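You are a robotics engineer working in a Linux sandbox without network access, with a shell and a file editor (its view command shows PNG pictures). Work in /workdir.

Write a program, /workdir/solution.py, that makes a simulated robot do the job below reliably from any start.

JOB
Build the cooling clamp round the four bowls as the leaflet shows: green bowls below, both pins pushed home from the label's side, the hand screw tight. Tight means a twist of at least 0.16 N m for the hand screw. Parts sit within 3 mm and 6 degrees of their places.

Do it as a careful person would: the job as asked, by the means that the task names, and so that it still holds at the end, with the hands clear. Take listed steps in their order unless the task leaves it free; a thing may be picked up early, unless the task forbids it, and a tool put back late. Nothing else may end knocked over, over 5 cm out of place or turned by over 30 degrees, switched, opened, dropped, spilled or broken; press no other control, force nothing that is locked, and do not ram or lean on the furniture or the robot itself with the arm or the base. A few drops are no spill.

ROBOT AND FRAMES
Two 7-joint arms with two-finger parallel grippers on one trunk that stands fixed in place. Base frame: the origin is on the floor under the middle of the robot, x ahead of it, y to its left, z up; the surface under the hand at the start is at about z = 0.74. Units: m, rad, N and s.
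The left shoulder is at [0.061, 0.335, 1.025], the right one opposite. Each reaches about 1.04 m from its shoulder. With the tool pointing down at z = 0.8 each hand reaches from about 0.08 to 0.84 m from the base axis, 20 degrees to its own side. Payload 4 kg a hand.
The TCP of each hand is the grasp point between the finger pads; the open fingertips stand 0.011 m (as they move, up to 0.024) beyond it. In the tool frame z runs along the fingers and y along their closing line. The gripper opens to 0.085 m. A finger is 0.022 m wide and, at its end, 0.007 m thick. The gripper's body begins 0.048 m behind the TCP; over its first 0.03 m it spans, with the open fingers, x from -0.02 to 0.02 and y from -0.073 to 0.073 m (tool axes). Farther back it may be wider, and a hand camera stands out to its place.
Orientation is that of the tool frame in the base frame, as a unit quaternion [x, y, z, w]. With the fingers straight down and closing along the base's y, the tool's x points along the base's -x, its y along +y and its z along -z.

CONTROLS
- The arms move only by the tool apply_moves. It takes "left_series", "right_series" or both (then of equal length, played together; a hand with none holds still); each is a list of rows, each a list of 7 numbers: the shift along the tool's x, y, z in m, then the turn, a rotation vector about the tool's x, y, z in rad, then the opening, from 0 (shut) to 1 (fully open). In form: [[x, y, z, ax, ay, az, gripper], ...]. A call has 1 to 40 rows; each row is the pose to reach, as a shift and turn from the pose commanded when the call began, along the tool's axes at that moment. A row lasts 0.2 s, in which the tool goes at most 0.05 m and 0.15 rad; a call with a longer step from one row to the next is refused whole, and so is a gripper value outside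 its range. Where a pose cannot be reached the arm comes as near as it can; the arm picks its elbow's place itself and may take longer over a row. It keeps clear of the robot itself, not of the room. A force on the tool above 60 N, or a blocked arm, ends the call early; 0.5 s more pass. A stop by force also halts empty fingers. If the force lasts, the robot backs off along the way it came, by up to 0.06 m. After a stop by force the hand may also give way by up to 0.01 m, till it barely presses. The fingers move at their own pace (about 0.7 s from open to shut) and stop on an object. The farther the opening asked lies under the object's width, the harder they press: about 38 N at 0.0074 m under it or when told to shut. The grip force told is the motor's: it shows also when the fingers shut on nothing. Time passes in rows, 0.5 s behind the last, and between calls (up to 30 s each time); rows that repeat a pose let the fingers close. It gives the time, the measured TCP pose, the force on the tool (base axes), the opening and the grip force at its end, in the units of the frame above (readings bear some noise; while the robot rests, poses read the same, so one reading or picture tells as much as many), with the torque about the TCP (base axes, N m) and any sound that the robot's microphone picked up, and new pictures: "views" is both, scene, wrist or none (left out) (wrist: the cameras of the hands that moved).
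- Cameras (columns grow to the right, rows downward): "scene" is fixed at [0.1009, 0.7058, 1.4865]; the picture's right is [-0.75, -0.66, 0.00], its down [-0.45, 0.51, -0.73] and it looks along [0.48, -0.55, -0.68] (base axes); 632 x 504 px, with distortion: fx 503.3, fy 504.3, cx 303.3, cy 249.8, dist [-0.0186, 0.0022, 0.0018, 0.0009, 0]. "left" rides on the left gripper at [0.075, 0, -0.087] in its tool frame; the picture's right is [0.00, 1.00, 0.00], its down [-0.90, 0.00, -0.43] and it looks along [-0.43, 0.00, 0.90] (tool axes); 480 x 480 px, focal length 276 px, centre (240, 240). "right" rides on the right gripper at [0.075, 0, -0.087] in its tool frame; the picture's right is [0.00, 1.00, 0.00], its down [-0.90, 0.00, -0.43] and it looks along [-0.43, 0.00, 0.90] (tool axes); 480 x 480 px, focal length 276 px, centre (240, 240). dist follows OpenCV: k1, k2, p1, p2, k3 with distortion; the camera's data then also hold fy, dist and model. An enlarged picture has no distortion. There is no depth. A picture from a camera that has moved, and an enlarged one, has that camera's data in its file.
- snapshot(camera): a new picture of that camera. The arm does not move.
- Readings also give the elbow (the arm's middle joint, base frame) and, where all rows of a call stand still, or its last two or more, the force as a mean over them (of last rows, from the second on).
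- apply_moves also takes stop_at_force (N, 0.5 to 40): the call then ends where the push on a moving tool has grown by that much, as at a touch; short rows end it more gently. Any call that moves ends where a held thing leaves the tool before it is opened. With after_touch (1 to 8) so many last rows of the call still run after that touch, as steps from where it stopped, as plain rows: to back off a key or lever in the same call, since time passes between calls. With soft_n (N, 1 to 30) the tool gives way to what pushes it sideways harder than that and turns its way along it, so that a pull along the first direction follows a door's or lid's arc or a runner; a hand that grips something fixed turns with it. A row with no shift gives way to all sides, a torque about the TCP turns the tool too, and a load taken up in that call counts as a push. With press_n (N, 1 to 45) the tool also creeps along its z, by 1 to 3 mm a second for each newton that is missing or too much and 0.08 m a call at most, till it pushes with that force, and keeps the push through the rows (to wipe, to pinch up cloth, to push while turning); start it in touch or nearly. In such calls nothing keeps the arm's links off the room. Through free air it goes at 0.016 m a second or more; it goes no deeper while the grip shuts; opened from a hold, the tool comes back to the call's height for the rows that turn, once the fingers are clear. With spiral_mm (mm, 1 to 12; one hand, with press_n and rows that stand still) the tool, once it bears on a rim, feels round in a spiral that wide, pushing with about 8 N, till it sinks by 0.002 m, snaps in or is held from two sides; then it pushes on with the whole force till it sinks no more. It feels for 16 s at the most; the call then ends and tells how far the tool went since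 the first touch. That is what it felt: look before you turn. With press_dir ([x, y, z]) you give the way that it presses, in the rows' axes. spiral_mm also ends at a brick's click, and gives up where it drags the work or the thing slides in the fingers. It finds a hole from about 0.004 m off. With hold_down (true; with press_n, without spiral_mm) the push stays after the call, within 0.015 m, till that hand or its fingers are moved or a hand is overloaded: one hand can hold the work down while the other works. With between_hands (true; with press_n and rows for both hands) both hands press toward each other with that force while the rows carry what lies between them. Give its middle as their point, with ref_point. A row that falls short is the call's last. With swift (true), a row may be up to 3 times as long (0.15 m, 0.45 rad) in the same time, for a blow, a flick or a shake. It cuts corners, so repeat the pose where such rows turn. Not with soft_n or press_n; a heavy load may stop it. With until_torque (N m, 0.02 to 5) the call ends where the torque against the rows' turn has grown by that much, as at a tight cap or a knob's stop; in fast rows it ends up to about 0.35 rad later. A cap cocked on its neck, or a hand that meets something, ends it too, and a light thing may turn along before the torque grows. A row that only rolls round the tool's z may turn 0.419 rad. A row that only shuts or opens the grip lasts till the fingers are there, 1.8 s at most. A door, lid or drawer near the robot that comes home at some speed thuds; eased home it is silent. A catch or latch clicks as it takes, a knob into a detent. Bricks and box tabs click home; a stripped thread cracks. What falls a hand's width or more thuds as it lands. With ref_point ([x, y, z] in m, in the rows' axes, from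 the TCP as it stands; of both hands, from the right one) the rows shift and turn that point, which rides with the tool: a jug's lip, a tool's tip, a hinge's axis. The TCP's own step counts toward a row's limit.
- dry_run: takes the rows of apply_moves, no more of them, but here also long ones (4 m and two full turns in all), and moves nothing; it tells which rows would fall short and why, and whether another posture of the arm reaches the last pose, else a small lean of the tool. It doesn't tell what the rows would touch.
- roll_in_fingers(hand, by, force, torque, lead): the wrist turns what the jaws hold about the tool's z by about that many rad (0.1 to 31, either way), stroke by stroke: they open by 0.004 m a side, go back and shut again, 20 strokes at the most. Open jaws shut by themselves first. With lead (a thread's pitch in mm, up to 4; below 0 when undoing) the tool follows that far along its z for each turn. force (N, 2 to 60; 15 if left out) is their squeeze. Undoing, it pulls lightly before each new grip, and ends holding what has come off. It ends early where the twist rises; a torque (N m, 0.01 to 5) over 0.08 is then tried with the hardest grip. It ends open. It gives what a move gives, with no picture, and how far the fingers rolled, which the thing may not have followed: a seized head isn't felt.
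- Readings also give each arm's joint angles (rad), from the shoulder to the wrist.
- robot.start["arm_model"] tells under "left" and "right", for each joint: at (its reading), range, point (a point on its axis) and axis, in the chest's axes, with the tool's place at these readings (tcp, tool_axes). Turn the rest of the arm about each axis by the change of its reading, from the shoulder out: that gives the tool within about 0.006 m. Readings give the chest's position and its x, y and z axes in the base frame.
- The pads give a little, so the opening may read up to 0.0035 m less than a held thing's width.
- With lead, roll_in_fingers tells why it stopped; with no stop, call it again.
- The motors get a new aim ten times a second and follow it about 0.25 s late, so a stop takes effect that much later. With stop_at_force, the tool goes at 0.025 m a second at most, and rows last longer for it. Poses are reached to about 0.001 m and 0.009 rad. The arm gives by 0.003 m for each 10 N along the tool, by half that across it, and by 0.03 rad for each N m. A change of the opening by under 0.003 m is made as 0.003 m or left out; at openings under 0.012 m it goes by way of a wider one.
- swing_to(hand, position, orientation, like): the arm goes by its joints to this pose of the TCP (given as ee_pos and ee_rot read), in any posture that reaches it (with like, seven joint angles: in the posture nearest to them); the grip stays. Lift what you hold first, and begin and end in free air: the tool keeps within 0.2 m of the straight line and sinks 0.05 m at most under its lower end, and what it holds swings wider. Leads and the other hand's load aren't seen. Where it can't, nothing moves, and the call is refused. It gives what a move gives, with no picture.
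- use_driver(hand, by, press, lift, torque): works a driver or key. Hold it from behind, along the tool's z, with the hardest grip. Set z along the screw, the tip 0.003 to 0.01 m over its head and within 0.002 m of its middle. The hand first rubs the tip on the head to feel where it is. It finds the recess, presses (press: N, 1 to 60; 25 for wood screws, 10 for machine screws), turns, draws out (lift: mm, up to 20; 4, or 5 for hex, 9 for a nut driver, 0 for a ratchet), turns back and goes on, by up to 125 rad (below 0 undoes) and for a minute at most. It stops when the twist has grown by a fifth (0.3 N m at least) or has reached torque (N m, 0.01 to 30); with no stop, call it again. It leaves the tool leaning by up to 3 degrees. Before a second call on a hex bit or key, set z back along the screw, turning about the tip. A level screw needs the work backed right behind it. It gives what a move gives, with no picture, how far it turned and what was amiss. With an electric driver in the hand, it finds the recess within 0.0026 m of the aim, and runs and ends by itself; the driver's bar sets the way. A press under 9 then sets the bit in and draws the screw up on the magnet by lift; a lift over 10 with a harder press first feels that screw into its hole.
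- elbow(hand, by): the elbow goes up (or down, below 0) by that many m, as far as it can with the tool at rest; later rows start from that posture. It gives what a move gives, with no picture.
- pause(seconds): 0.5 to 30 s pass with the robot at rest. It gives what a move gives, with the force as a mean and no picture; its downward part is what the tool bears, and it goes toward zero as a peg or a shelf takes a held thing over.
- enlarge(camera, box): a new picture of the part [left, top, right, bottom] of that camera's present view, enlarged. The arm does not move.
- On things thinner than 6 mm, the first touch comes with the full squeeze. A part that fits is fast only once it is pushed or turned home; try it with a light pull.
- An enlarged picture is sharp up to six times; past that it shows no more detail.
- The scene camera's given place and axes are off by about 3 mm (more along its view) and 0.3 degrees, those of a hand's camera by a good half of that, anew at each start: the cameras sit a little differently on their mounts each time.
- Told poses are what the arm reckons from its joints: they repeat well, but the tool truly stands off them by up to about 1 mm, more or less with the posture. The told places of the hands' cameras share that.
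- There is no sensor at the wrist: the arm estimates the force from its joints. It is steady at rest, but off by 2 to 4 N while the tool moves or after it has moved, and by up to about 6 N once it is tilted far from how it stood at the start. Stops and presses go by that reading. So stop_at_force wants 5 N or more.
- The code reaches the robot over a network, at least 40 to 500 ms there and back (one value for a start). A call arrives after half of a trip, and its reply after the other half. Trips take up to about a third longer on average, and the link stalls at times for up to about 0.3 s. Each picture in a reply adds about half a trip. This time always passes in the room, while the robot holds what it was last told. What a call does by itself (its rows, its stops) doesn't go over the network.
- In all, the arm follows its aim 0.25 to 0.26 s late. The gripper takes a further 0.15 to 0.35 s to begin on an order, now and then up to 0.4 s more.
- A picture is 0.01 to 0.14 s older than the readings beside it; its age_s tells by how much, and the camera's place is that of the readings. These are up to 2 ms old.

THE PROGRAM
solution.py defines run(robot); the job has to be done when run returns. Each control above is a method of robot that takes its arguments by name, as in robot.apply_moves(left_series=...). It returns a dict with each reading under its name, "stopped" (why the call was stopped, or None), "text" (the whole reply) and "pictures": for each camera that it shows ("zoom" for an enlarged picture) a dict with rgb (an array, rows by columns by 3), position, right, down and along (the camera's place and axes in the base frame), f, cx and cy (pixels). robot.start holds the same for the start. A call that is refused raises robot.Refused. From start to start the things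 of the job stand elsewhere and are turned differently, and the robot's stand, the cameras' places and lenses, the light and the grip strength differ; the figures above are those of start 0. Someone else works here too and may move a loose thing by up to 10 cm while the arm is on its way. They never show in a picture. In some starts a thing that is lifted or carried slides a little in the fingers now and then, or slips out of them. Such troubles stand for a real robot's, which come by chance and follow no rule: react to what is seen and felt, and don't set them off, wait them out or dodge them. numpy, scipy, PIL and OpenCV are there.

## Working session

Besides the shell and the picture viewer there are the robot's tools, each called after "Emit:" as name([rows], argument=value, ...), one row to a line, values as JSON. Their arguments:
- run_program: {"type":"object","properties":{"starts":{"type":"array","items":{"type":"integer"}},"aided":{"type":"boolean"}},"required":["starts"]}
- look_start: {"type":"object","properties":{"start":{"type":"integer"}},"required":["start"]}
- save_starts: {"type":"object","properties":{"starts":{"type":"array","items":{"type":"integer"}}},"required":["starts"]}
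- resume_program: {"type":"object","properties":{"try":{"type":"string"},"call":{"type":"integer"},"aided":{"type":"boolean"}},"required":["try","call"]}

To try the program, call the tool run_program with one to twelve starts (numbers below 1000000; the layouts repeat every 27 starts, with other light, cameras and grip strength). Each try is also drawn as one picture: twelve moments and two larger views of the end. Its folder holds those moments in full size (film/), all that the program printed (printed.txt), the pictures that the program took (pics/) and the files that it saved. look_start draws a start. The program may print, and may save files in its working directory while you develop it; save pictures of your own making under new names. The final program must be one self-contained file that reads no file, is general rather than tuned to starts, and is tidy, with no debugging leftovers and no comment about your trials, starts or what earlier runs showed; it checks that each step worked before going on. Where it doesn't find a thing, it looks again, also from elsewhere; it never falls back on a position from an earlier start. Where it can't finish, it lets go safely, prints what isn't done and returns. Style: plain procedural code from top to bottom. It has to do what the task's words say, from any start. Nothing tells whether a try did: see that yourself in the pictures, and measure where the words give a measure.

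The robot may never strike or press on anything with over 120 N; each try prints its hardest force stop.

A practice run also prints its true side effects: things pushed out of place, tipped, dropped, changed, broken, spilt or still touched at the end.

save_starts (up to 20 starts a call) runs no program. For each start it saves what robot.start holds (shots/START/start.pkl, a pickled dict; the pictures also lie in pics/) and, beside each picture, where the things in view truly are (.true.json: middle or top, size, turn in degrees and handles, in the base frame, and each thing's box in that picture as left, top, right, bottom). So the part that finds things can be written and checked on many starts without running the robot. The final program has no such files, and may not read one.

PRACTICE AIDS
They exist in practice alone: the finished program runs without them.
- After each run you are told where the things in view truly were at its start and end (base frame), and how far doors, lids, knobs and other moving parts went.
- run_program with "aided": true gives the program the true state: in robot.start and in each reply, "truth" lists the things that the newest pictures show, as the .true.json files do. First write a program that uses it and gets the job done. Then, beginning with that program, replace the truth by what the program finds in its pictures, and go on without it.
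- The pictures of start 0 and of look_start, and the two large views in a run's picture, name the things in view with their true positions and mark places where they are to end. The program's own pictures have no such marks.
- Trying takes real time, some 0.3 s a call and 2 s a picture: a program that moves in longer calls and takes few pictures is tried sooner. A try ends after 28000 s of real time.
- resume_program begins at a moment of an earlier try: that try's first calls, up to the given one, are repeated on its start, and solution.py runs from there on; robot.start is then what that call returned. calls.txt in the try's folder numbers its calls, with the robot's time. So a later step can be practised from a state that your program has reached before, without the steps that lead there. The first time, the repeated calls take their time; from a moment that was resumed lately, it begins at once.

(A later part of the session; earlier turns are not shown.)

```bash
cd /workdir; wc dev/src/*.py; cat dev/src/a_core.py dev/src/b_models.py
```

```text
  269  1502 11746 dev/src/a_core.py
  148   815  6421 dev/src/b_models.py
   77   578  4473 dev/src/c_find.py
  309  1728 14219 dev/src/d_motion.py
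  303  1922 14940 dev/src/e_stock.py
  650  3642 30228 dev/src/f_steps.py
 1756 10187 82027 total
"""Builds the cooling clamp: rods, bowls, former, yoke, pins and hand screw, in the leaflet's order."""

import contextlib
import itertools

import cv2
import numpy as np
from scipy.spatial import ConvexHull
from scipy.spatial.transform import Rotation

X, Y, Z = np.eye(3)

# What the program knows about the robot and the room at the moment.
state = {}


# ---------------------------------------------------------------- geometry

def unit(vector):
    return vector / np.linalg.norm(vector, axis=-1, keepdims=True)


def turn(axis, degrees):
    return Rotation.from_rotvec(np.radians(degrees) * np.asarray(axis, float)).as_matrix()


def heading(degrees):
    return np.array([np.cos(np.radians(degrees)), np.sin(np.radians(degrees)), 0.0])


def bearing(vector):
    return np.degrees(np.arctan2(vector[1], vector[0]))


def wrapped(angle, period=360.0):
    return (angle + period / 2) % period - period / 2


def flat(vector):
    return np.hypot(vector[0], vector[1])


def frame(position, axes=None):
    pose = np.eye(4)
    pose[:3, 3] = position
    if axes is not None:
        pose[:3, :3] = axes
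    return pose


def carry(pose, points):
    return np.asarray(points, float) @ pose[:3, :3].T + pose[:3, 3]


def tilt(pose):
    return np.degrees(np.arccos(np.clip(pose[2, 2], -1, 1)))


def faces_of(solid):
    """The planes round a solid, which is the hull of its points, as rows of an outward normal and an offset."""
    return np.unique(ConvexHull(solid).equations.round(6), axis=0)


# ---------------------------------------------------------------- pictures

def colours(rgb):
    """Brightness, red over green and blue over green, all as logarithms."""
    logs = np.log(np.asarray(rgb, np.float32) + 8)
    return np.dstack([logs.mean(2), logs[..., 0] - logs[..., 1], logs[..., 2] - logs[..., 1]])


def grey_level(rgb):
    """The colour of the plain grey table top, which serves as the white balance."""
    colour = colours(cv2.blur(rgb, (5, 5)))[:260].reshape(-1, 3)
    grey = colour[(np.abs(colour[:, 1]) < 0.12) & (np.abs(colour[:, 2] + 0.06) < 0.15) & (colour[:, 0] > 4.2)]
    return np.median(grey, axis=0) if len(grey) > 500 else np.array([4.9, -0.02, -0.07])


def make_view(picture, grey, eye):
    """A picture ready for measuring. "cover" holds 1 / depth of whatever is known to block each pixel."""
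    return {"colour": colours(picture["rgb"]) - grey.astype(np.float32),
            "cover": np.zeros(picture["rgb"].shape[:2], np.float32),
            "eye": np.array(eye),
            "axes": unit(np.array([picture["right"], picture["down"], picture["along"]], float)),
            "f": picture["f"], "centre": np.array([picture["cx"], picture["cy"]]) - 0.5}


def project(view, points):
    local = (np.asarray(points) - view["eye"]) @ view["axes"].T
    return view["centre"] + view["f"] * local[..., :2] / np.maximum(local[..., 2:], 0.01)


def sample(image, pixels):
    pixels = np.asarray(pixels, np.float32)
    grid = pixels.reshape(-1, pixels.shape[-2], 2)
    values = cv2.remap(image, grid[..., 0], grid[..., 1], cv2.INTER_LINEAR, borderMode=cv2.BORDER_REPLICATE)
    return values.reshape(pixels.shape[:-1] + image.shape[2:])


def nearest(image, pixels):
    column, row = np.moveaxis(np.rint(pixels).astype(int), -1, 0)
    return image[row.clip(0, image.shape[0] - 1), column.clip(0, image.shape[1] - 1)]


def visible(view, points, pixels):
    inside = np.all((pixels > 3) & (pixels < np.array(view["cover"].shape[::-1]) - 4), axis=-1)
    depth = (points - view["eye"]) @ view["axes"][2]
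    return inside & (depth > 0.01) & (nearest(view["cover"], pixels) * (depth - 0.003) < 1)


def pixels_inside(shape, corners):
    """The rows and columns of the pixels within the hull of the corners."""
    hull = cv2.convexHull(np.rint(corners).clip(-20000, 20000).astype(np.int32))
    return np.nonzero(cv2.fillConvexPoly(np.zeros(shape, np.uint8), hull, 1))


def behind(view, solids):
    """The view with these solids added to its cover."""
    cover = view["cover"].copy()
    for solid in solids:
        local = (solid - view["eye"]) @ view["axes"].T
        if np.sum(local[:, 2] > 0.02) > 2:
            rows, columns = pixels_inside(cover.shape, project(view, solid[local[:, 2] > 0.02]))
            rays = np.c_[(np.c_[columns, rows] - view["centre"]) / view["f"], np.ones(len(rows))]
            faces = faces_of(local)
            fronts = faces[faces[:, 3] > 0]
            nearness = (rays @ (fronts[:, :3] / -fronts[:, 3:]).T).min(1, initial=50)
            cover[rows, columns] = np.maximum(cover[rows, columns], nearness)
    return {**view, "cover": cover}


# ---------------------------------------------------------------- fitting outlines to pictures
# An outline is an array with one row for each point on an edge: the point, the edge's direction, and
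# the mix of colours that is stronger on the edge's left than on its right (zero for any contrast).

ANY, DARK, BLACK = (0, 0, 0), (-0.7, 0, 0), (-0.6, -0.5, 0.4)
BLUE, RED, GREEN, YELLOW = (0, -0.7, 0.7), (0, 1, 0), (0, -0.8, -0.3), (0, 0, -0.8)
PALE, PALE_ON_BLUE, BRASS_ON_RED = (0.3, -0.7, 0.7), (0.4, 0.6, 0), (0.2, -0.6, -0.6)


def edge(start, end, mix, count):
    start, end = np.asarray(start, float), np.asarray(end, float)
    points = start + np.linspace(0.08, 0.92, count)[:, None] * (end - start)
    return np.hstack([points, np.tile([*unit(end - start), *mix], (count, 1))])


def loop(points, mix):
    """A closed curve that runs anticlockwise as seen from above."""
    directions = unit(np.roll(points, -1, 0) - np.roll(points, 1, 0))
    return np.hstack([points, directions, np.tile(mix, (len(points), 1))])


def circle(centre, radius, mix, count):
    angles = np.arange(count) * 2 * np.pi / count
    return loop(centre + np.reshape(radius, (-1, 1)) * np.c_[np.cos(angles), np.sin(angles), 0 * angles], mix)


def rectangle(centre, half_x, half_y, mix, step):
    c = np.add(centre, np.array([[1, -1, 0], [1, 1, 0], [-1, 1, 0], [-1, -1, 0]]) * [half_x, half_y, 0])
    return np.vstack([edge(c[i - 1], c[i], mix, 2 + int(flat(c[i] - c[i - 1]) / step)) for i in range(4)])


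def prism_ends(eye, section, bottom, top):
    """The stretches of an upright prism's two end faces that bound it as the eye sees it."""
    front = np.sum((eye - section[:, :3]) * np.cross(section[:, 3:6], Z), axis=1) > 0
    ends = []
    for height, face_shows in ((top, eye[2] > top), (bottom, eye[2] < bottom)):
        rows = section[front != face_shows].copy()
        rows[:, 2] = height
        rows[:, 3:6] *= 1 if eye[2] > height else -1
        ends.append(rows)
    return np.vstack(ends)


def cylinder_sides(eye, radius, bottom, top, mix, count):
    """The two sides of a cylinder round the z axis as the eye sees them."""
    toward = unit(eye * [1, 1, 0] + 1e-9)
    sine = min(radius / (flat(eye) + 1e-9), 0.99)
    right = radius * (sine * toward + np.sqrt(1 - sine ** 2) * np.cross(Z, toward))
    left = 2 * radius * sine * toward - right
    return np.vstack([edge(bottom * Z + right, top * Z + right, mix, count),
                      edge(top * Z + left, bottom * Z + left, mix, count)])


def edge_profiles(view, pixels, normals, mixes, reach):
    """For each point of an outline, the contrast at the steps of a line across it."""
    step = max(reach / 16, 0.5)
    colour = cv2.GaussianBlur(view["colour"], (0, 0), max(0.7, 0.7 * step))
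    steps = np.arange(-18, 19) * step
    along = normals[:, ::-1] * [1, -1] * max(step, 1.0)
    across = pixels[:, None] + steps[:, None] * normals[:, None]
    lines = np.mean([sample(colour, across + k * along[:, None]) for k in (-2, -1, 0, 1, 2)], axis=0)
    drop = lines[:, :-4] + lines[:, 1:-3] - lines[:, 3:-1] - lines[:, 4:]
    contrast = np.where(mixes.any(1)[:, None], np.einsum("ntc,nc->nt", drop, mixes).clip(0),
                        np.linalg.norm(drop * [0.7, 1, 1], axis=2))
    return contrast / 2, step


def nudged(pose, moves):
    """The pose after a shift (first three numbers) and a turn about its origin (last three)."""
    return frame(pose[:3, 3] + moves[:3], Rotation.from_rotvec(moves[3:]).as_matrix() @ pose[:3, :3])


def freedoms(shifts, turns=()):
    """The ways in which a pose may be wrong: shifts in m and turns in degrees, each as a vector."""
    return np.array([[*s, 0, 0, 0] for s in shifts] + [[0, 0, 0, *np.radians(t)] for t in turns])


def edge_evidence(views, outline, pose, ways, spread):
    """Contrast profiles across the outline, and how many steps each way of moving shifts each point."""
    profiles, slopes, sizes = [], [], []
    for view in views:
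        rows = outline(carry(np.linalg.inv(pose), view["eye"]))
        points = carry(pose, rows[:, :3])
        pixels = project(view, points)
        seen = visible(view, points, pixels)
        if seen.sum() < 4:
            continue
        rows, points, pixels = rows[seen], points[seen], pixels[seen]
        directions = unit(project(view, points + 1e-4 * rows[:, 3:6] @ pose[:3, :3].T) - pixels)
        normals = directions[:, ::-1] * [-1, 1]
        moved = [project(view, carry(nudged(pose, 0.01 * way), rows[:, :3])) for way in ways]
        slope = np.einsum("wnc,nc->nw", 100 * (moved - pixels), normals)
        reach = np.clip(1.3 * np.percentile(np.linalg.norm(slope * spread, axis=1), 85), 5, 120)
        contrast, step = edge_profiles(view, pixels, normals, rows[:, 6:], reach)
        profiles.append(contrast)
        slopes.append(slope / step)
        sizes.append(step * np.linalg.norm(points - view["eye"], axis=1) / view["f"])
    if sum(map(len, profiles)) < 12:
        return None
    return np.vstack(profiles), np.vstack(slopes), np.concatenate(sizes)


def fit(views, outline, pose, ways, faint=0.06, slack=0.0006):
    """Moves a part's outline onto the edges in the views.

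    Gives the pose, and the share of the outline in sight that lies within `slack` of an edge
    with more than the contrast `faint`.
    """
    dice = np.random.default_rng(0)
    total = np.zeros(len(ways))
    support = 0.0
    for spread in (1.0, 0.4, 0.15, 0.0, 0.0):
        evidence = edge_evidence(views, outline, pose, ways, spread)
        if evidence is None:
            return pose, 0.0
        contrast, slopes, sizes = evidence
        rows = np.arange(len(contrast))
        move = np.zeros(len(ways))
        if spread:
            merit = np.pad(contrast / (contrast + 0.5 * contrast.max(1, keepdims=True) + 2 * faint), ((0, 0), (1, 1)))
            for width in spread * np.array([0.6, 0.3, 0.12, 0.05]):
                trials = move + np.vstack([np.zeros(len(ways)), dice.normal(0, width, (700, len(ways)))])
                places = np.clip(np.rint(trials @ slopes.T + 17), 0, 34).astype(int)
                move = trials[np.argmax(merit[rows, places].mean(1) - 0.01 * ((total + trials) ** 2).sum(1))]
        else:
            peak = np.argmax(contrast * np.exp(-0.5 * ((np.arange(33) - 16) / 4.0) ** 2), axis=1).clip(1, 31)
            before, top, after = (contrast[rows, peak + k] for k in (-1, 0, 1))
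            offsets = peak - 16 + (0.5 * (after - before) / np.maximum(2 * top - before - after, 1e-6)).clip(-1, 1)
            clear = (top > faint) * top / (top + 2 * faint)
            allowed = np.maximum(2.5, slack / sizes)
            for _ in range(6):
                misses = offsets - slopes @ move
                weighted = slopes.T * clear * np.clip(1 - (misses / (1.5 * allowed)) ** 2, 0, 1) ** 2 / allowed ** 2
                move = np.linalg.solve(weighted @ slopes + np.eye(len(ways)), weighted @ offsets - total)
            support = np.mean((top > faint) & (np.abs(misses) < allowed))
        pose = nudged(pose, move @ ways)
        total += move
    return pose, support


# ---------------------------------------------------------------- outlines of the parts

SOCKETS = np.array([[1, -1, 0], [1, 1, 0], [-1, 1, 0], [-1, -1, 0]]) * 0.0515
POSTS = np.array([[0, -0.102, 0], [0, 0.102, 0]])
LABEL = (-0.0609, 0, -0.0003)


def pads_outline(eye):
    """The open finger pads in the tool's frame."""
    edges = []
    for side in (1, -1):
        shape = [((0.011, 0.0490, 0.0076), (0.011, 0.0435, 0.0076)),
                 ((0.007, 0.0423, 0.0098), (-0.007, 0.0423, 0.0098)),
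                 ((-0.011, 0.0429, 0.006), (-0.011, 0.0429, -0.022)),
                 ((0.011, 0.0442, 0.007), (0.011, 0.0442, -0.025)),
                 ((0.011, 0.0494, 0.007), (0.011, 0.0494, -0.025)),
                 ((0.011, 0.0495, -0.0265), (0.011, 0.0445, -0.0265))]
        edges += [edge(np.multiply(a, (1, side, 1)), np.multiply(b, (1, side, 1)), ANY, 10) for a, b in shape]
    return np.vstack(edges)


def base_outline(eye):
    """Origin: the middle of the plate's top. The label is on the side of -x."""
    edges = [prism_ends(eye, rectangle(0 * Z, 0.0716, 0.1215, BLUE, 0.007), -0.010, -0.0006),
             rectangle(LABEL, 0.0072, 0.0351, PALE_ON_BLUE, 0.007)]
    edges += [circle(socket + 0.0228 * Z, 0.005, DARK, 10) for socket in SOCKETS]
    edges += [rectangle(post + 0.1155 * Z, 0.0078, 0.0078, ANY, 0.0045) for post in POSTS]
    return np.vstack(edges)


def rod_outline(eye):
    """Origin: the middle of the lower end."""
    return np.vstack([cylinder_sides(eye, 0.005, 0.001, 0.074, ANY, 16),
                      prism_ends(eye, circle(0 * Z, 0.0047, ANY, 24), 0.0004, 0.0746)])


def standing_rod_outline(eye):
    """A rod in its holder."""
    return np.vstack([cylinder_sides(eye, 0.005, 0.03, 0.074, ANY, 5), circle(0.0745 * Z, 0.0048, PALE, 20),
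                      circle(0.0247 * Z, 0.013, ANY, 16)])


def green_outline(eye):
    """Origin: the middle of the rim."""
    return circle(0 * Z, 0.0656, GREEN, 72)


def gold_outline(eye):
    return circle(0 * Z, 0.0656, YELLOW, 72)


def former_outline(eye):
    """Origin: the middle of the knob's top."""
    return np.vstack([circle(-0.027 * Z, 0.052, ANY, 56), circle(0 * Z, 0.0168, ANY, 24)])


def yoke_outline(eye):
    """Origin: the middle of the top face, with y along the bar."""
    edges = [prism_ends(eye, rectangle(0 * Z, 0.0159, 0.1196, RED, 0.0065), -0.0138, -0.0003),
             circle(0 * Z, 0.0112, BRASS_ON_RED, 20)]
    return np.vstack(edges + [rectangle(post, 0.0087, 0.0087, ANY, 0.005) for post in POSTS])


def pin_outline(eye):
    """Origin: where the shaft leaves the head. The tip is on the side of -z."""
    return np.vstack([prism_ends(eye, circle(0 * Z, 0.0062, YELLOW, 20), 0.0002, 0.0168),
                      cylinder_sides(eye, 0.0064, 0, 0.016, YELLOW, 6),
                      cylinder_sides(eye, 0.003, -0.045, -0.004, ANY, 13),
                      prism_ends(eye, circle(0 * Z, 0.0011, ANY, 10), -0.0499, -0.049)[5:]])


def screw_outline(eye):
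    """Origin: the middle of the knob's top, with a lobe along x."""
    lobes = 0.0185 + 0.00136 * np.cos(np.arange(72) * np.pi / 6)
    return prism_ends(eye, circle(0 * Z, lobes, BLACK, 72), -0.0123, -0.0013)


def fallen_screw_outline(eye):
    """A screw on its side, whose lobes may point any way."""
    return np.vstack([prism_ends(eye, circle(0 * Z, 0.0186, BLACK, 28), -0.0123, -0.0013),
                      cylinder_sides(eye, 0.0186, -0.0123, -0.0013, BLACK, 3),
                      cylinder_sides(eye, 0.004, -0.041, -0.026, ANY, 6)])


# ---------------------------------------------------------------- the room that the parts take up

def drum(radius, bottom, top, centre=0 * Z, top_radius=None):
    return np.vstack([circle(centre + bottom * Z, radius, ANY, 16),
                      circle(centre + top * Z, top_radius or radius, ANY, 16)])[:, :3]


def block(low, high):
    return np.array(np.meshgrid(*zip(low, high))).reshape(3, -1).T


BOWL_SOLID = [drum(0.039, -0.033, 0.001, top_radius=0.068)]
SOLIDS = {
    "base": [block((-0.072, -0.122, -0.01), (0.072, 0.122, 0))]
            + [block(post - (0.012, 0.012, 0), post + (0.012, 0.012, 0.082)) for post in POSTS]
            + [block(post + (-0.008, -0.008, 0.082), post + (0.008, 0.008, 0.116)) for post in POSTS]
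            + [drum(0.011, 0, 0.024, socket) for socket in SOCKETS],
    "rod": [drum(0.0055, 0, 0.075)],
    "green bowl": BOWL_SOLID,
    "gold bowl": BOWL_SOLID,
    "former": [drum(0.036, -0.056, -0.027, top_radius=0.053), drum(0.0185, -0.027, 0)],
    "yoke": [block((-0.016, y, -0.014), (0.016, y + 0.04, 0)) for y in np.arange(-0.12, 0.1, 0.04)],
    "pin": [drum(0.007, 0, 0.018), drum(0.0035, -0.05, 0)],
    "screw": [drum(0.02, -0.014, 0), drum(0.0045, -0.042, -0.014)],
}


# The board, and the room behind it that is left to the leaflet, as they lie round the base at first.
SURROUNDINGS = [block((-0.09, -0.45, -0.03), (0.24, 0.45, -0.01))] + [
    block((0.247 + 0.02 * i, -0.3, -0.03), (0.44, 0.3, 0.012 + 0.034 * i)) for i in range(8)]
HOLDERS = {"rod": drum(0.013, 0, 0.025), "screw": drum(0.011, 0, 0.02),
           "pin": block((-0.012, -0.008, 0), (0.012, 0.008, 0.015))}


def solids_of(kind, pose):
    return [carry(pose, points) for points in SOLIDS[kind]]


def middle_of(kind, pose):
    return np.vstack(solids_of(kind, pose)).mean(0)


def fingertip(gap):
    """How far the fingertips stand beyond the TCP."""
    return 0.0235 - 0.0125 * (gap / 0.085) ** 1.7


def finger_solids(gap):
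    """The fingers and the palm in the tool's frame."""
    inner, tip = gap / 2, fingertip(gap)
    pad = block((-0.0115, inner, tip - 0.038), (0.0115, inner + 0.0075, tip))
    back = np.vstack([block((-0.008, inner + 0.005, tip - 0.014), (0.008, inner + 0.014, tip - 0.008)),
                      block((-0.014, inner, tip - 0.052), (0.014, inner + 0.022, tip - 0.036))])
    links = np.vstack([block((-0.02, inner, tip - 0.05), (0.02, inner + 0.033, tip - 0.047)),
                       block((-0.02, 0.005, -0.075), (0.02, 0.064 + 0.11 * gap, -0.06))])
    palm = block((-0.02, -0.03, -0.075), (0.02, 0.03, -0.048))
    return [part * [1, side, 1] for part in (pad, back, links) for side in (1, -1)] + [palm]


def hand_solids(gap):
    """The gripper with its camera and the wrist."""
    return finger_solids(gap) + [block((0.03, -0.046, -0.125), (0.098, 0.046, -0.083)), drum(0.046, -0.2, -0.085)]
```

```bash
cd /workdir; cat dev/src/c_find.py dev/src/d_motion.py
```

```text
# ---------------------------------------------------------------- finding parts in a view

# For each kind of part: its outline, a point on it, the colour that shows there (limits for brightness,
# red over green and blue over green), the faintest edge that counts, and how true the outline is (m).
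LOOKS = {
    "base": (base_outline, (0, 0.09, 0), ((-2, 1), (-1, -0.17), (-0.08, 1)), 0.08, 0.0006),
    "rod": (rod_outline, (0, 0, 0.073), ((-1.2, 2), (-0.2, 0.15), (-0.28, 0.2)), 0.04, 0.0005),
    "green bowl": (green_outline, (0, 0, -0.01), ((-3, 2), (-2, -0.1), (-2, -0.1)), 0.1, 0.0014),
    "gold bowl": (gold_outline, (0, 0, -0.01), ((-3, 2), (0, 0.4), (-2, -0.42)), 0.08, 0.0014),
    "former": (former_outline, (0, 0, 0), ((-1.2, 0.5), (0.12, 0.45), (-0.62, -0.18)), 0.025, 0.0008),
    "yoke": (yoke_outline, (0, 0.05, 0), ((-2, 1), (0.55, 3), (-0.4, 1)), 0.1, 0.0006),
    "pin": (pin_outline, (0, 0, 0.009), ((-1, 1), (0.05, 0.45), (-3, -0.75)), 0.05, 0.0005),
    "screw": (screw_outline, (0, 0, -0.003), ((-3, -0.65), (-0.13, 0.13), (-0.17, 0.17)), 0.1, 0.0007),
}

# Rings (radius, height) on the round parts, and the share of them that has to show the part's colour.
BODIES = {"green bowl": (((0.058, -0.002), (0.048, -0.002)), 0.4), "gold bowl": (((0.058, -0.002), (0.048, -0.002)), 0.4),
          "former": (((0.01, -0.002), (0.03, -0.027), (0.044, -0.027)), 0.8)}


def has_colour(view, kind, points):
    pixels = project(view, points)
    low, high = np.transpose(LOOKS[kind][2])
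    colour = nearest(cv2.blur(view["colour"], (3, 3)), pixels)
    return visible(view, points, pixels) & np.all((colour > low) & (colour < high), axis=-1)


def has_body(view, kind, pose):
    """Tells the round parts apart, whose outlines are much alike, by the colour inside the outline."""
    if kind not in BODIES:
        return True
    rings, share = BODIES[kind]
    points = carry(pose, np.vstack([circle(height * Z, radius, ANY, 16)[:, :3] for radius, height in rings]))
    return has_colour(view, kind, points).sum() >= share * visible(view, points, project(view, points)).sum()


def scan(view, kind, outline, rests):
    """Slides the part over the work area in each of its resting poses and gives the best matches."""
    colour = cv2.GaussianBlur(view["colour"], (0, 0), 1.2)
    slope_x, slope_y = (cv2.Sobel(colour, cv2.CV_32F, dx, 1 - dx) / 2 for dx in (1, 0))
    step = 0.002 if kind in ("rod", "pin", "screw", "former") else 0.004
    grid = np.array(np.meshgrid(np.arange(*state["area"][0], step), np.arange(*state["area"][1], step), 0))
    grid = grid.reshape(3, -1).T
    faint = LOOKS[kind][3]
    matches = []
    for rest in rests:
        shifts = grid[has_colour(view, kind, grid + carry(rest, LOOKS[kind][1]))]
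        tiles = np.floor(shifts[:, 0] / 0.04) * 1000 + np.floor(shifts[:, 1] / 0.04)
        for tile in np.unique(tiles):
            here = shifts[tiles == tile]
            pose = frame(here.mean(0)) @ rest
            rows = outline(carry(np.linalg.inv(pose), view["eye"]))
            rows = rows[::1 + len(rows) // 70]
            middle = carry(pose, rows[:, :3])
            along = unit(project(view, middle + 1e-4 * rows[:, 3:6] @ pose[:3, :3].T) - project(view, middle))
            points = here[:, None] + carry(rest, rows[:, :3])
            pixels = project(view, points)
            dx, dy = nearest(slope_x, pixels), nearest(slope_y, pixels)
            across, lengthwise = dx * along[:, 1:] - dy * along[:, :1], dx * along[:, :1] + dy * along[:, 1:]
            mixes = rows[:, 6:]
            contrast = np.where(mixes.any(1), (across * mixes).sum(2) - np.abs((lengthwise * mixes).sum(2)),
                                np.linalg.norm(across, axis=2) - 1.5 * np.linalg.norm(lengthwise, axis=2)).clip(0)
            seen = visible(view, points, pixels)
            score = (seen * contrast / (contrast + faint)).sum(1) / np.maximum(seen.sum(1), 0.7 * len(rows))
            matches.append((score.max(), frame(here[score.argmax()]) @ rest))
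    best = []
    for score, pose in sorted(matches, key=lambda match: -match[0]):
        middle = middle_of(kind, pose)
        if score > 0.2 and len(best) < 8 and all(flat(middle - other) > 0.02 for other, _, _ in best):
            best.append((middle, score, pose))
    return [(score, pose) for _, score, pose in best]


def fit_part(views, kind, pose, ways, outline=None):
    return fit(views, outline or LOOKS[kind][0], pose, ways, *LOOKS[kind][3:])


# ---------------------------------------------------------------- readings and cameras

HANDS = ("left", "right")
SIDE = {"left": 1, "right": -1}


def other(hand):
    return HANDS[hand == "left"]


def command(name, **arguments):
    try:
        reply = getattr(state["robot"], name)(**arguments)
    except state["robot"].Refused as refusal:
        raise RuntimeError(f"the robot refused a move ({refusal})") from None
    state["reading"].update(reply)
    return reply


def tool_pose(hand):
    reading = state["reading"]
    return frame(reading[hand + "_ee_pos"], Rotation.from_quat(reading[hand + "_ee_rot"]).as_matrix())


def finger_gap(hand):
    return state["reading"][hand + "_finger_gap"]


def force_on(hand):
    return np.array(state["reading"][hand + "_ft_force"])


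def hand_view(hand, picture):
    camera, tool = state["camera"][hand], tool_pose(hand)
    view = make_view(picture, camera["grey"], carry(tool, camera["eye"]))
    return behind(view, [carry(tool, points) for points in finger_solids(finger_gap(hand))])


def calibrate_camera(hand, picture):
    """Finds where the camera really sits on the hand from where it sees the open finger pads."""
    tool, grey = tool_pose(hand), grey_level(picture["rgb"])
    view = make_view(picture, grey, picture["position"])
    seen, support = fit([view], pads_outline, tool, freedoms(0.005 * np.eye(3), [0.5 * view["axes"][2]]))
    shift = tool[:3, 3] - seen[:3, 3] if support > 0.75 else 0
    state["camera"][hand] = {"grey": grey, "f": view["f"], "centre": view["centre"],
                             "eye": carry(np.linalg.inv(tool), view["eye"] + shift),
                             "axes": view["axes"] @ tool[:3, :3]}
    return support > 0.75


def look(hand, points=None, margin=0.01):
    """A new view from the hand's camera, enlarged round the points if any are given."""
    if points is None:
        return hand_view(hand, command("snapshot", camera=hand)["pictures"][hand])
    camera = state["camera"][hand]
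    local = carry(np.linalg.inv(tool_pose(hand)), np.vstack(points))
    pixels = project(camera, local).clip(0, 480)
    border = margin * camera["f"] / np.linalg.norm(local - camera["eye"], axis=1).min()
    size = int(np.clip(np.ptp(pixels, axis=0).max() + 2 * border, 80, 480))
    left, top = (int(np.clip(c - size / 2, 0, 480 - size)) for c in (pixels.min(0) + pixels.max(0)) / 2)
    reply = command("enlarge", camera=hand, box=[left, top, left + size, top + size])
    return hand_view(hand, reply["pictures"]["zoom"])


# ---------------------------------------------------------------- moving the arms

def tool_axes(yaw, pitch=0.0, roll=0.0):
    """Fingers straight down, then rolled, pitched so that they point ahead, and turned by the yaw."""
    return turn(Z, yaw) @ turn(Y, -pitch) @ turn(X, roll) @ np.diag([-1.0, 1.0, -1.0])


def lean_and_yaw(hand, pose):
    """Splits the tool's orientation into a lean and a yaw within the range of that hand's wrist."""
    lean = np.cross(-Z, pose[:3, 2])
    lean *= np.arccos(np.clip(-pose[2, 2], -1, 1)) / (np.linalg.norm(lean) + 1e-9)
    upright = Rotation.from_rotvec(-lean).apply(-pose[:3, 0])
    return lean, wrapped(bearing(upright) - 110 * SIDE[hand]) + 110 * SIDE[hand]


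def between(hand, start, end, share):
    (lean_a, yaw_a), (lean_b, yaw_b) = lean_and_yaw(hand, start), lean_and_yaw(hand, end)
    axes = Rotation.from_rotvec(lean_a + share * (lean_b - lean_a)).as_matrix()
    return frame(start[:3, 3] + share * (end[:3, 3] - start[:3, 3]), axes @ tool_axes(yaw_a + share * (yaw_b - yaw_a)))


def line(hand, start, end, step, turn_step=7.0):
    """Poses along the straight way from start to end, without the start."""
    (lean_a, yaw_a), (lean_b, yaw_b) = lean_and_yaw(hand, start), lean_and_yaw(hand, end)
    angle = abs(yaw_b - yaw_a) + np.degrees(np.linalg.norm(lean_b - lean_a))
    count = 1 + int(max(np.linalg.norm(end[:3, 3] - start[:3, 3]) / step, angle / turn_step))
    return [between(hand, start, end, (i + 1) / count) for i in range(count)]


def rows_for(hand, poses):
    back = np.linalg.inv(tool_pose(hand))
    return [[*move[:3, 3], *Rotation.from_matrix(move[:3, :3]).as_rotvec(), state["opening"][hand]]
            for move in (back @ pose for pose in poses)]


def glide(hand, *poses, step=0.035, **options):
    """Moves in straight lines through the poses. Gives the reason if the robot stopped on the way."""
    path = [tool_pose(hand)]
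    for pose in poses:
        path += line(hand, path[-1], pose, step)
    size = 24 if step > 0.01 else 36
    for first in range(1, len(path), size):
        stretch = path[first:first + size]
        stretch = (line(hand, tool_pose(hand), stretch[0], max(step, 0.02)) + stretch[1:])[:39]
        rows = rows_for(hand, stretch + stretch[-1:])
        stopped = command("apply_moves", **{hand + "_series": rows}, **options)["stopped"]
        if stopped:
            return stopped
    return None


def is_at(hand, pose, distance, degrees):
    miss = np.linalg.inv(tool_pose(hand)) @ pose
    return np.linalg.norm(miss[:3, 3]) < distance and np.degrees(Rotation.from_matrix(miss[:3, :3]).magnitude()) < degrees


def settle(hand, pose):
    """Goes to a pose nearby, and corrects once more if the arm ends up beside it."""
    for _ in range(2):
        glide(hand, pose, step=0.012)
        check_load(hand)
        if is_at(hand, pose, 0.0006, 0.35):
            break


def raised(pose, height):
    return frame(height * Z) @ pose


def set_gap(hand, gap):
    state["opening"][hand] = float(np.clip(gap / 0.085, 0, 1))
    command("apply_moves", **{hand + "_series": [[0.0] * 6 + [state["opening"][hand]]] * 4})


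def from_shoulder(hand, pose):
    """The vector from the shoulder to the middle of the wrist."""
    return carry(pose, (0, 0, -0.3095)) - state["shoulder"][hand]


def strain(hand, pose):
    """A cost that grows toward the ends of the arm's reach and of the wrist's turn; infinite beyond them."""
    arm = from_shoulder(hand, pose)
    length = np.linalg.norm(arm)
    yaw = SIDE[hand] * (lean_and_yaw(hand, pose)[1] - np.clip(bearing(arm), -50, 50))
    if not 0.275 < length < 0.728 or not -35 < yaw < 270:
        return np.inf
    return max(0, length - 0.66) / 0.03 + max(0, 0.36 - length) / 0.04 + max(0, -10 - yaw) / 15


def within_reach(hand, pose):
    """The pose, shifted as little as needed to lie well inside the arm's reach."""
    arm = from_shoulder(hand, pose)
    near, far = (np.sqrt(max(length ** 2 - arm[2] ** 2, 0)) for length in (0.31, 0.725))
    return frame((np.clip(flat(arm), near, far) - flat(arm)) * unit(arm * [1, 1, 0])) @ pose


# ---------------------------------------------------------------- keeping clear of things

CELL, CORNER = 0.002, np.array([0.1, -0.75])


def built_solids(kinds):
    return [points for kind, place in state["built"] if kind in kinds for points in solids_of(kind, state["base"] @ place)]


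def obstacles(without=None):
    """The solids of everything known on the table, but for one loose thing and the bowls that a former sits in."""
    if state["base"] is None:
        return []
    kinds = [kind for kind in SOLIDS if not ("bowl" in kind and without and without["kind"] == "former")]
    loose = [solid for thing in state["things"] if thing is not without
             for solid in solids_of(thing["kind"], thing["pose"])]
    return state["surroundings"] + solids_of("base", state["base"]) + built_solids(kinds) + loose


def behind_obstacles(view, without=None):
    """The view with the obstacles in its cover, other than the flat ones that parts may lie on."""
    return behind(view, [solid for solid in obstacles(without) if solid[:, 2].max() > state["board"] + 0.012])


def clearance(walls, points):
    """How far the points stay from the walls, up to 0.012 m; below zero where they enter one."""
    least, first, last = 0.012, points.min(0, initial=9), points.max(0, initial=-9)
    for low, high, faces in walls:
        if np.all((last > low - 0.012) & (first < high + 0.012)):
            near = points[np.all((points > low - 0.012) & (points < high + 0.012), axis=1)]
            least = (near @ faces[:, :3].T + faces[:, 3]).max(1).min(initial=least)
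    return least


def depth_in(heights, points):
    """How far the lowest of the points lies under the height map."""
    return np.max(nearest(heights, (points[:, :2] - CORNER) / CELL) - points[:, 2])


def surface_points(solid):
    """Points all over a solid, a few millimetres apart."""
    steps = [np.linspace(low, high, 2 + int((high - low) / 0.007)) for low, high in zip(solid.min(0), solid.max(0))]
    grid, faces = np.array(np.meshgrid(*steps)).reshape(3, -1).T, faces_of(solid)
    heights = grid @ faces[:, :3].T + faces[:, 3]
    moved = grid - heights.max(1, keepdims=True) * faces[heights.argmax(1), :3]
    return np.vstack([solid, moved[np.abs(heights.max(1) + 0.0025) < 0.0026]])


def hand_points(gap, load=()):
    """Points all over the hand and the solids that it carries, in the tool's frame."""
    return np.vstack([surface_points(solid) for solid in hand_solids(gap) + list(load)])


def wrist_bent_back(hand):
    return state["reading"][hand + "_joint angles"][5] < 0


def untangle(hand):
    """Goes up into free air and swings the arm back into its usual posture."""
    here, height = tool_pose(hand), state["board"] + 0.27
    glide(hand, within_reach(hand, raised(here, max(0.01, height - here[2, 3]))))
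    goal = within_reach(hand, frame((0.48, here[1, 3], height + 0.03), tool_axes(60 * SIDE[hand])))
    with contextlib.suppress(RuntimeError):
        command("swing_to", hand=hand, position=list(goal[:3, 3]), like=state["posture"][hand],
                orientation=list(Rotation.from_matrix(goal[:3, :3]).as_quat()))


def best_option(options, gap, solids, approach=0.0, rise=0.06):
    """Picks from (cost, hand, tool pose) one that the arm reaches with room all round the hand.

    The hand also needs room to come along its fingers by `approach`, and to go straight up by `rise`.
    Heights count four times, as a few millimetres are room enough over a top.
    """
    table = block((0, -1, 0), (1.2, 1, state["board"] - 0.012))
    solids = [(solid - 0.003 * Z) * [1, 1, 4] for solid in solids + [table]]
    walls = [(solid.min(0), solid.max(0), faces_of(solid)) for solid in solids]
    top = max(solid[:, 2].max() for solid in solids) + 0.012
    points, shares = hand_points(gap), np.linspace(0, 1, 4)[:, None]
    ranked = []
    for cost, hand, pose in options:
        cost += max(strain(hand, pose), strain(hand, raised(pose @ frame(-approach * Z), 0.02)))
        if np.isfinite(cost):
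            shifts = np.unique(np.vstack([-approach * shares * pose[:3, 2], rise * shares * Z]), axis=0)
            swept = (carry(pose, points) + shifts[:, None]).reshape(-1, 3) * [1, 1, 4]
            room = clearance(walls, swept[swept[:, 2] < top])
            cost += np.interp(room, (-0.001, 0.002, 0.004, 0.008, 0.012), (12, 7, 4, 1.2, 0))
            if room > -0.001:
                ranked.append((cost + state["whim"] * state["dice"].random(), hand, pose))
    for _, hand, pose in sorted(ranked, key=lambda option: option[0])[:8]:
        if not state["load"][other(hand)]:
            park(other(hand), pose)
        way = [within_reach(hand, raised(p, 0.06)) for p in line(hand, tool_pose(hand), pose, 0.15, 40)] + [pose]
        if "short" not in command("dry_run", **{hand + "_series": rows_for(hand, way)})["text"]:
            return hand, pose
    raise RuntimeError("no hand gets there")


def free_heights():
    """A map of how high the hand has to be over each spot to pass well clear of everything."""
    heights = np.full((850, 500), state["board"] + 0.02, np.float32)
    for solid in obstacles():
        spots = pixels_inside(heights.shape, (solid[:, :2] - CORNER) / CELL)
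        heights[spots] = np.maximum(heights[spots], solid[:, 2].max())
    return cv2.dilate(heights, cv2.getStructuringElement(cv2.MORPH_ELLIPSE, (19, 19))) + 0.012


def solids_of_hand(hand):
    return [carry(tool_pose(hand), solid) for solid in hand_solids(finger_gap(hand))]


def loaded_hand_points(hand):
    load = state["load"][hand]
    return hand_points(max(finger_gap(hand), 0.085 * state["opening"][hand]),
                       solids_of(load["kind"], load["pose"]) if load else ())


def with_room(hand, pose):
    """The pose, raised as far as needed to be well clear of everything."""
    return raised(pose, max(0, depth_in(free_heights(), carry(pose, loaded_hand_points(hand))) - 0.006))


def travel(hand, goal):
    """Goes up as far as the things on the way need, across, and down to the goal."""
    for attempt in range(2):
        if attempt or wrist_bent_back(hand) and goal[2, 2] < -0.85:
            untangle(hand)
        points, heights, start = loaded_hand_points(hand), free_heights(), tool_pose(hand)
        way = [start] + [within_reach(hand, pose) for pose in line(hand, start, goal, 0.012, 3)[:-1]] + [goal]
        needed = np.array([pose[2, 3] + depth_in(heights, carry(pose, points)) for pose in way])
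        cruise = np.minimum(np.maximum.accumulate(needed), np.maximum.accumulate(needed[::-1])[::-1])
        cruise = cv2.dilate(cruise[None], np.ones((1, 7)))[0]
        way = [within_reach(hand, raised(pose, max(0, height - pose[2, 3]))) for pose, height in zip(way, cruise)]
        glide(hand, *way[:-1:2], way[-1], goal, step=0.026 if state["load"][hand] else 0.035)
        check_load(hand)
        if is_at(hand, goal, 0.012, 5):
            return
    raise RuntimeError(f"the {hand} hand did not get where it was sent")


def park(hand, wanted=None):
    """Takes the hand up and to its own side, away from the base and from the pose wanted for the other hand."""
    side = SIDE[hand]
    border = 0.0 if state["base"] is None else side * state["base"][1, 3]
    if wanted is not None:
        border = max(border, *(side * carry(wanted, [0 * Z, -0.3 * Z])[:, 1] + 0.02))
    if side * tool_pose(hand)[1, 3] < border + 0.25 or tool_pose(hand)[2, 3] < state["board"] + 0.2:
        travel(hand, within_reach(hand, frame((0.52, side * (border + 0.38), state["board"] + 0.28), tool_axes(45 * side))))
```

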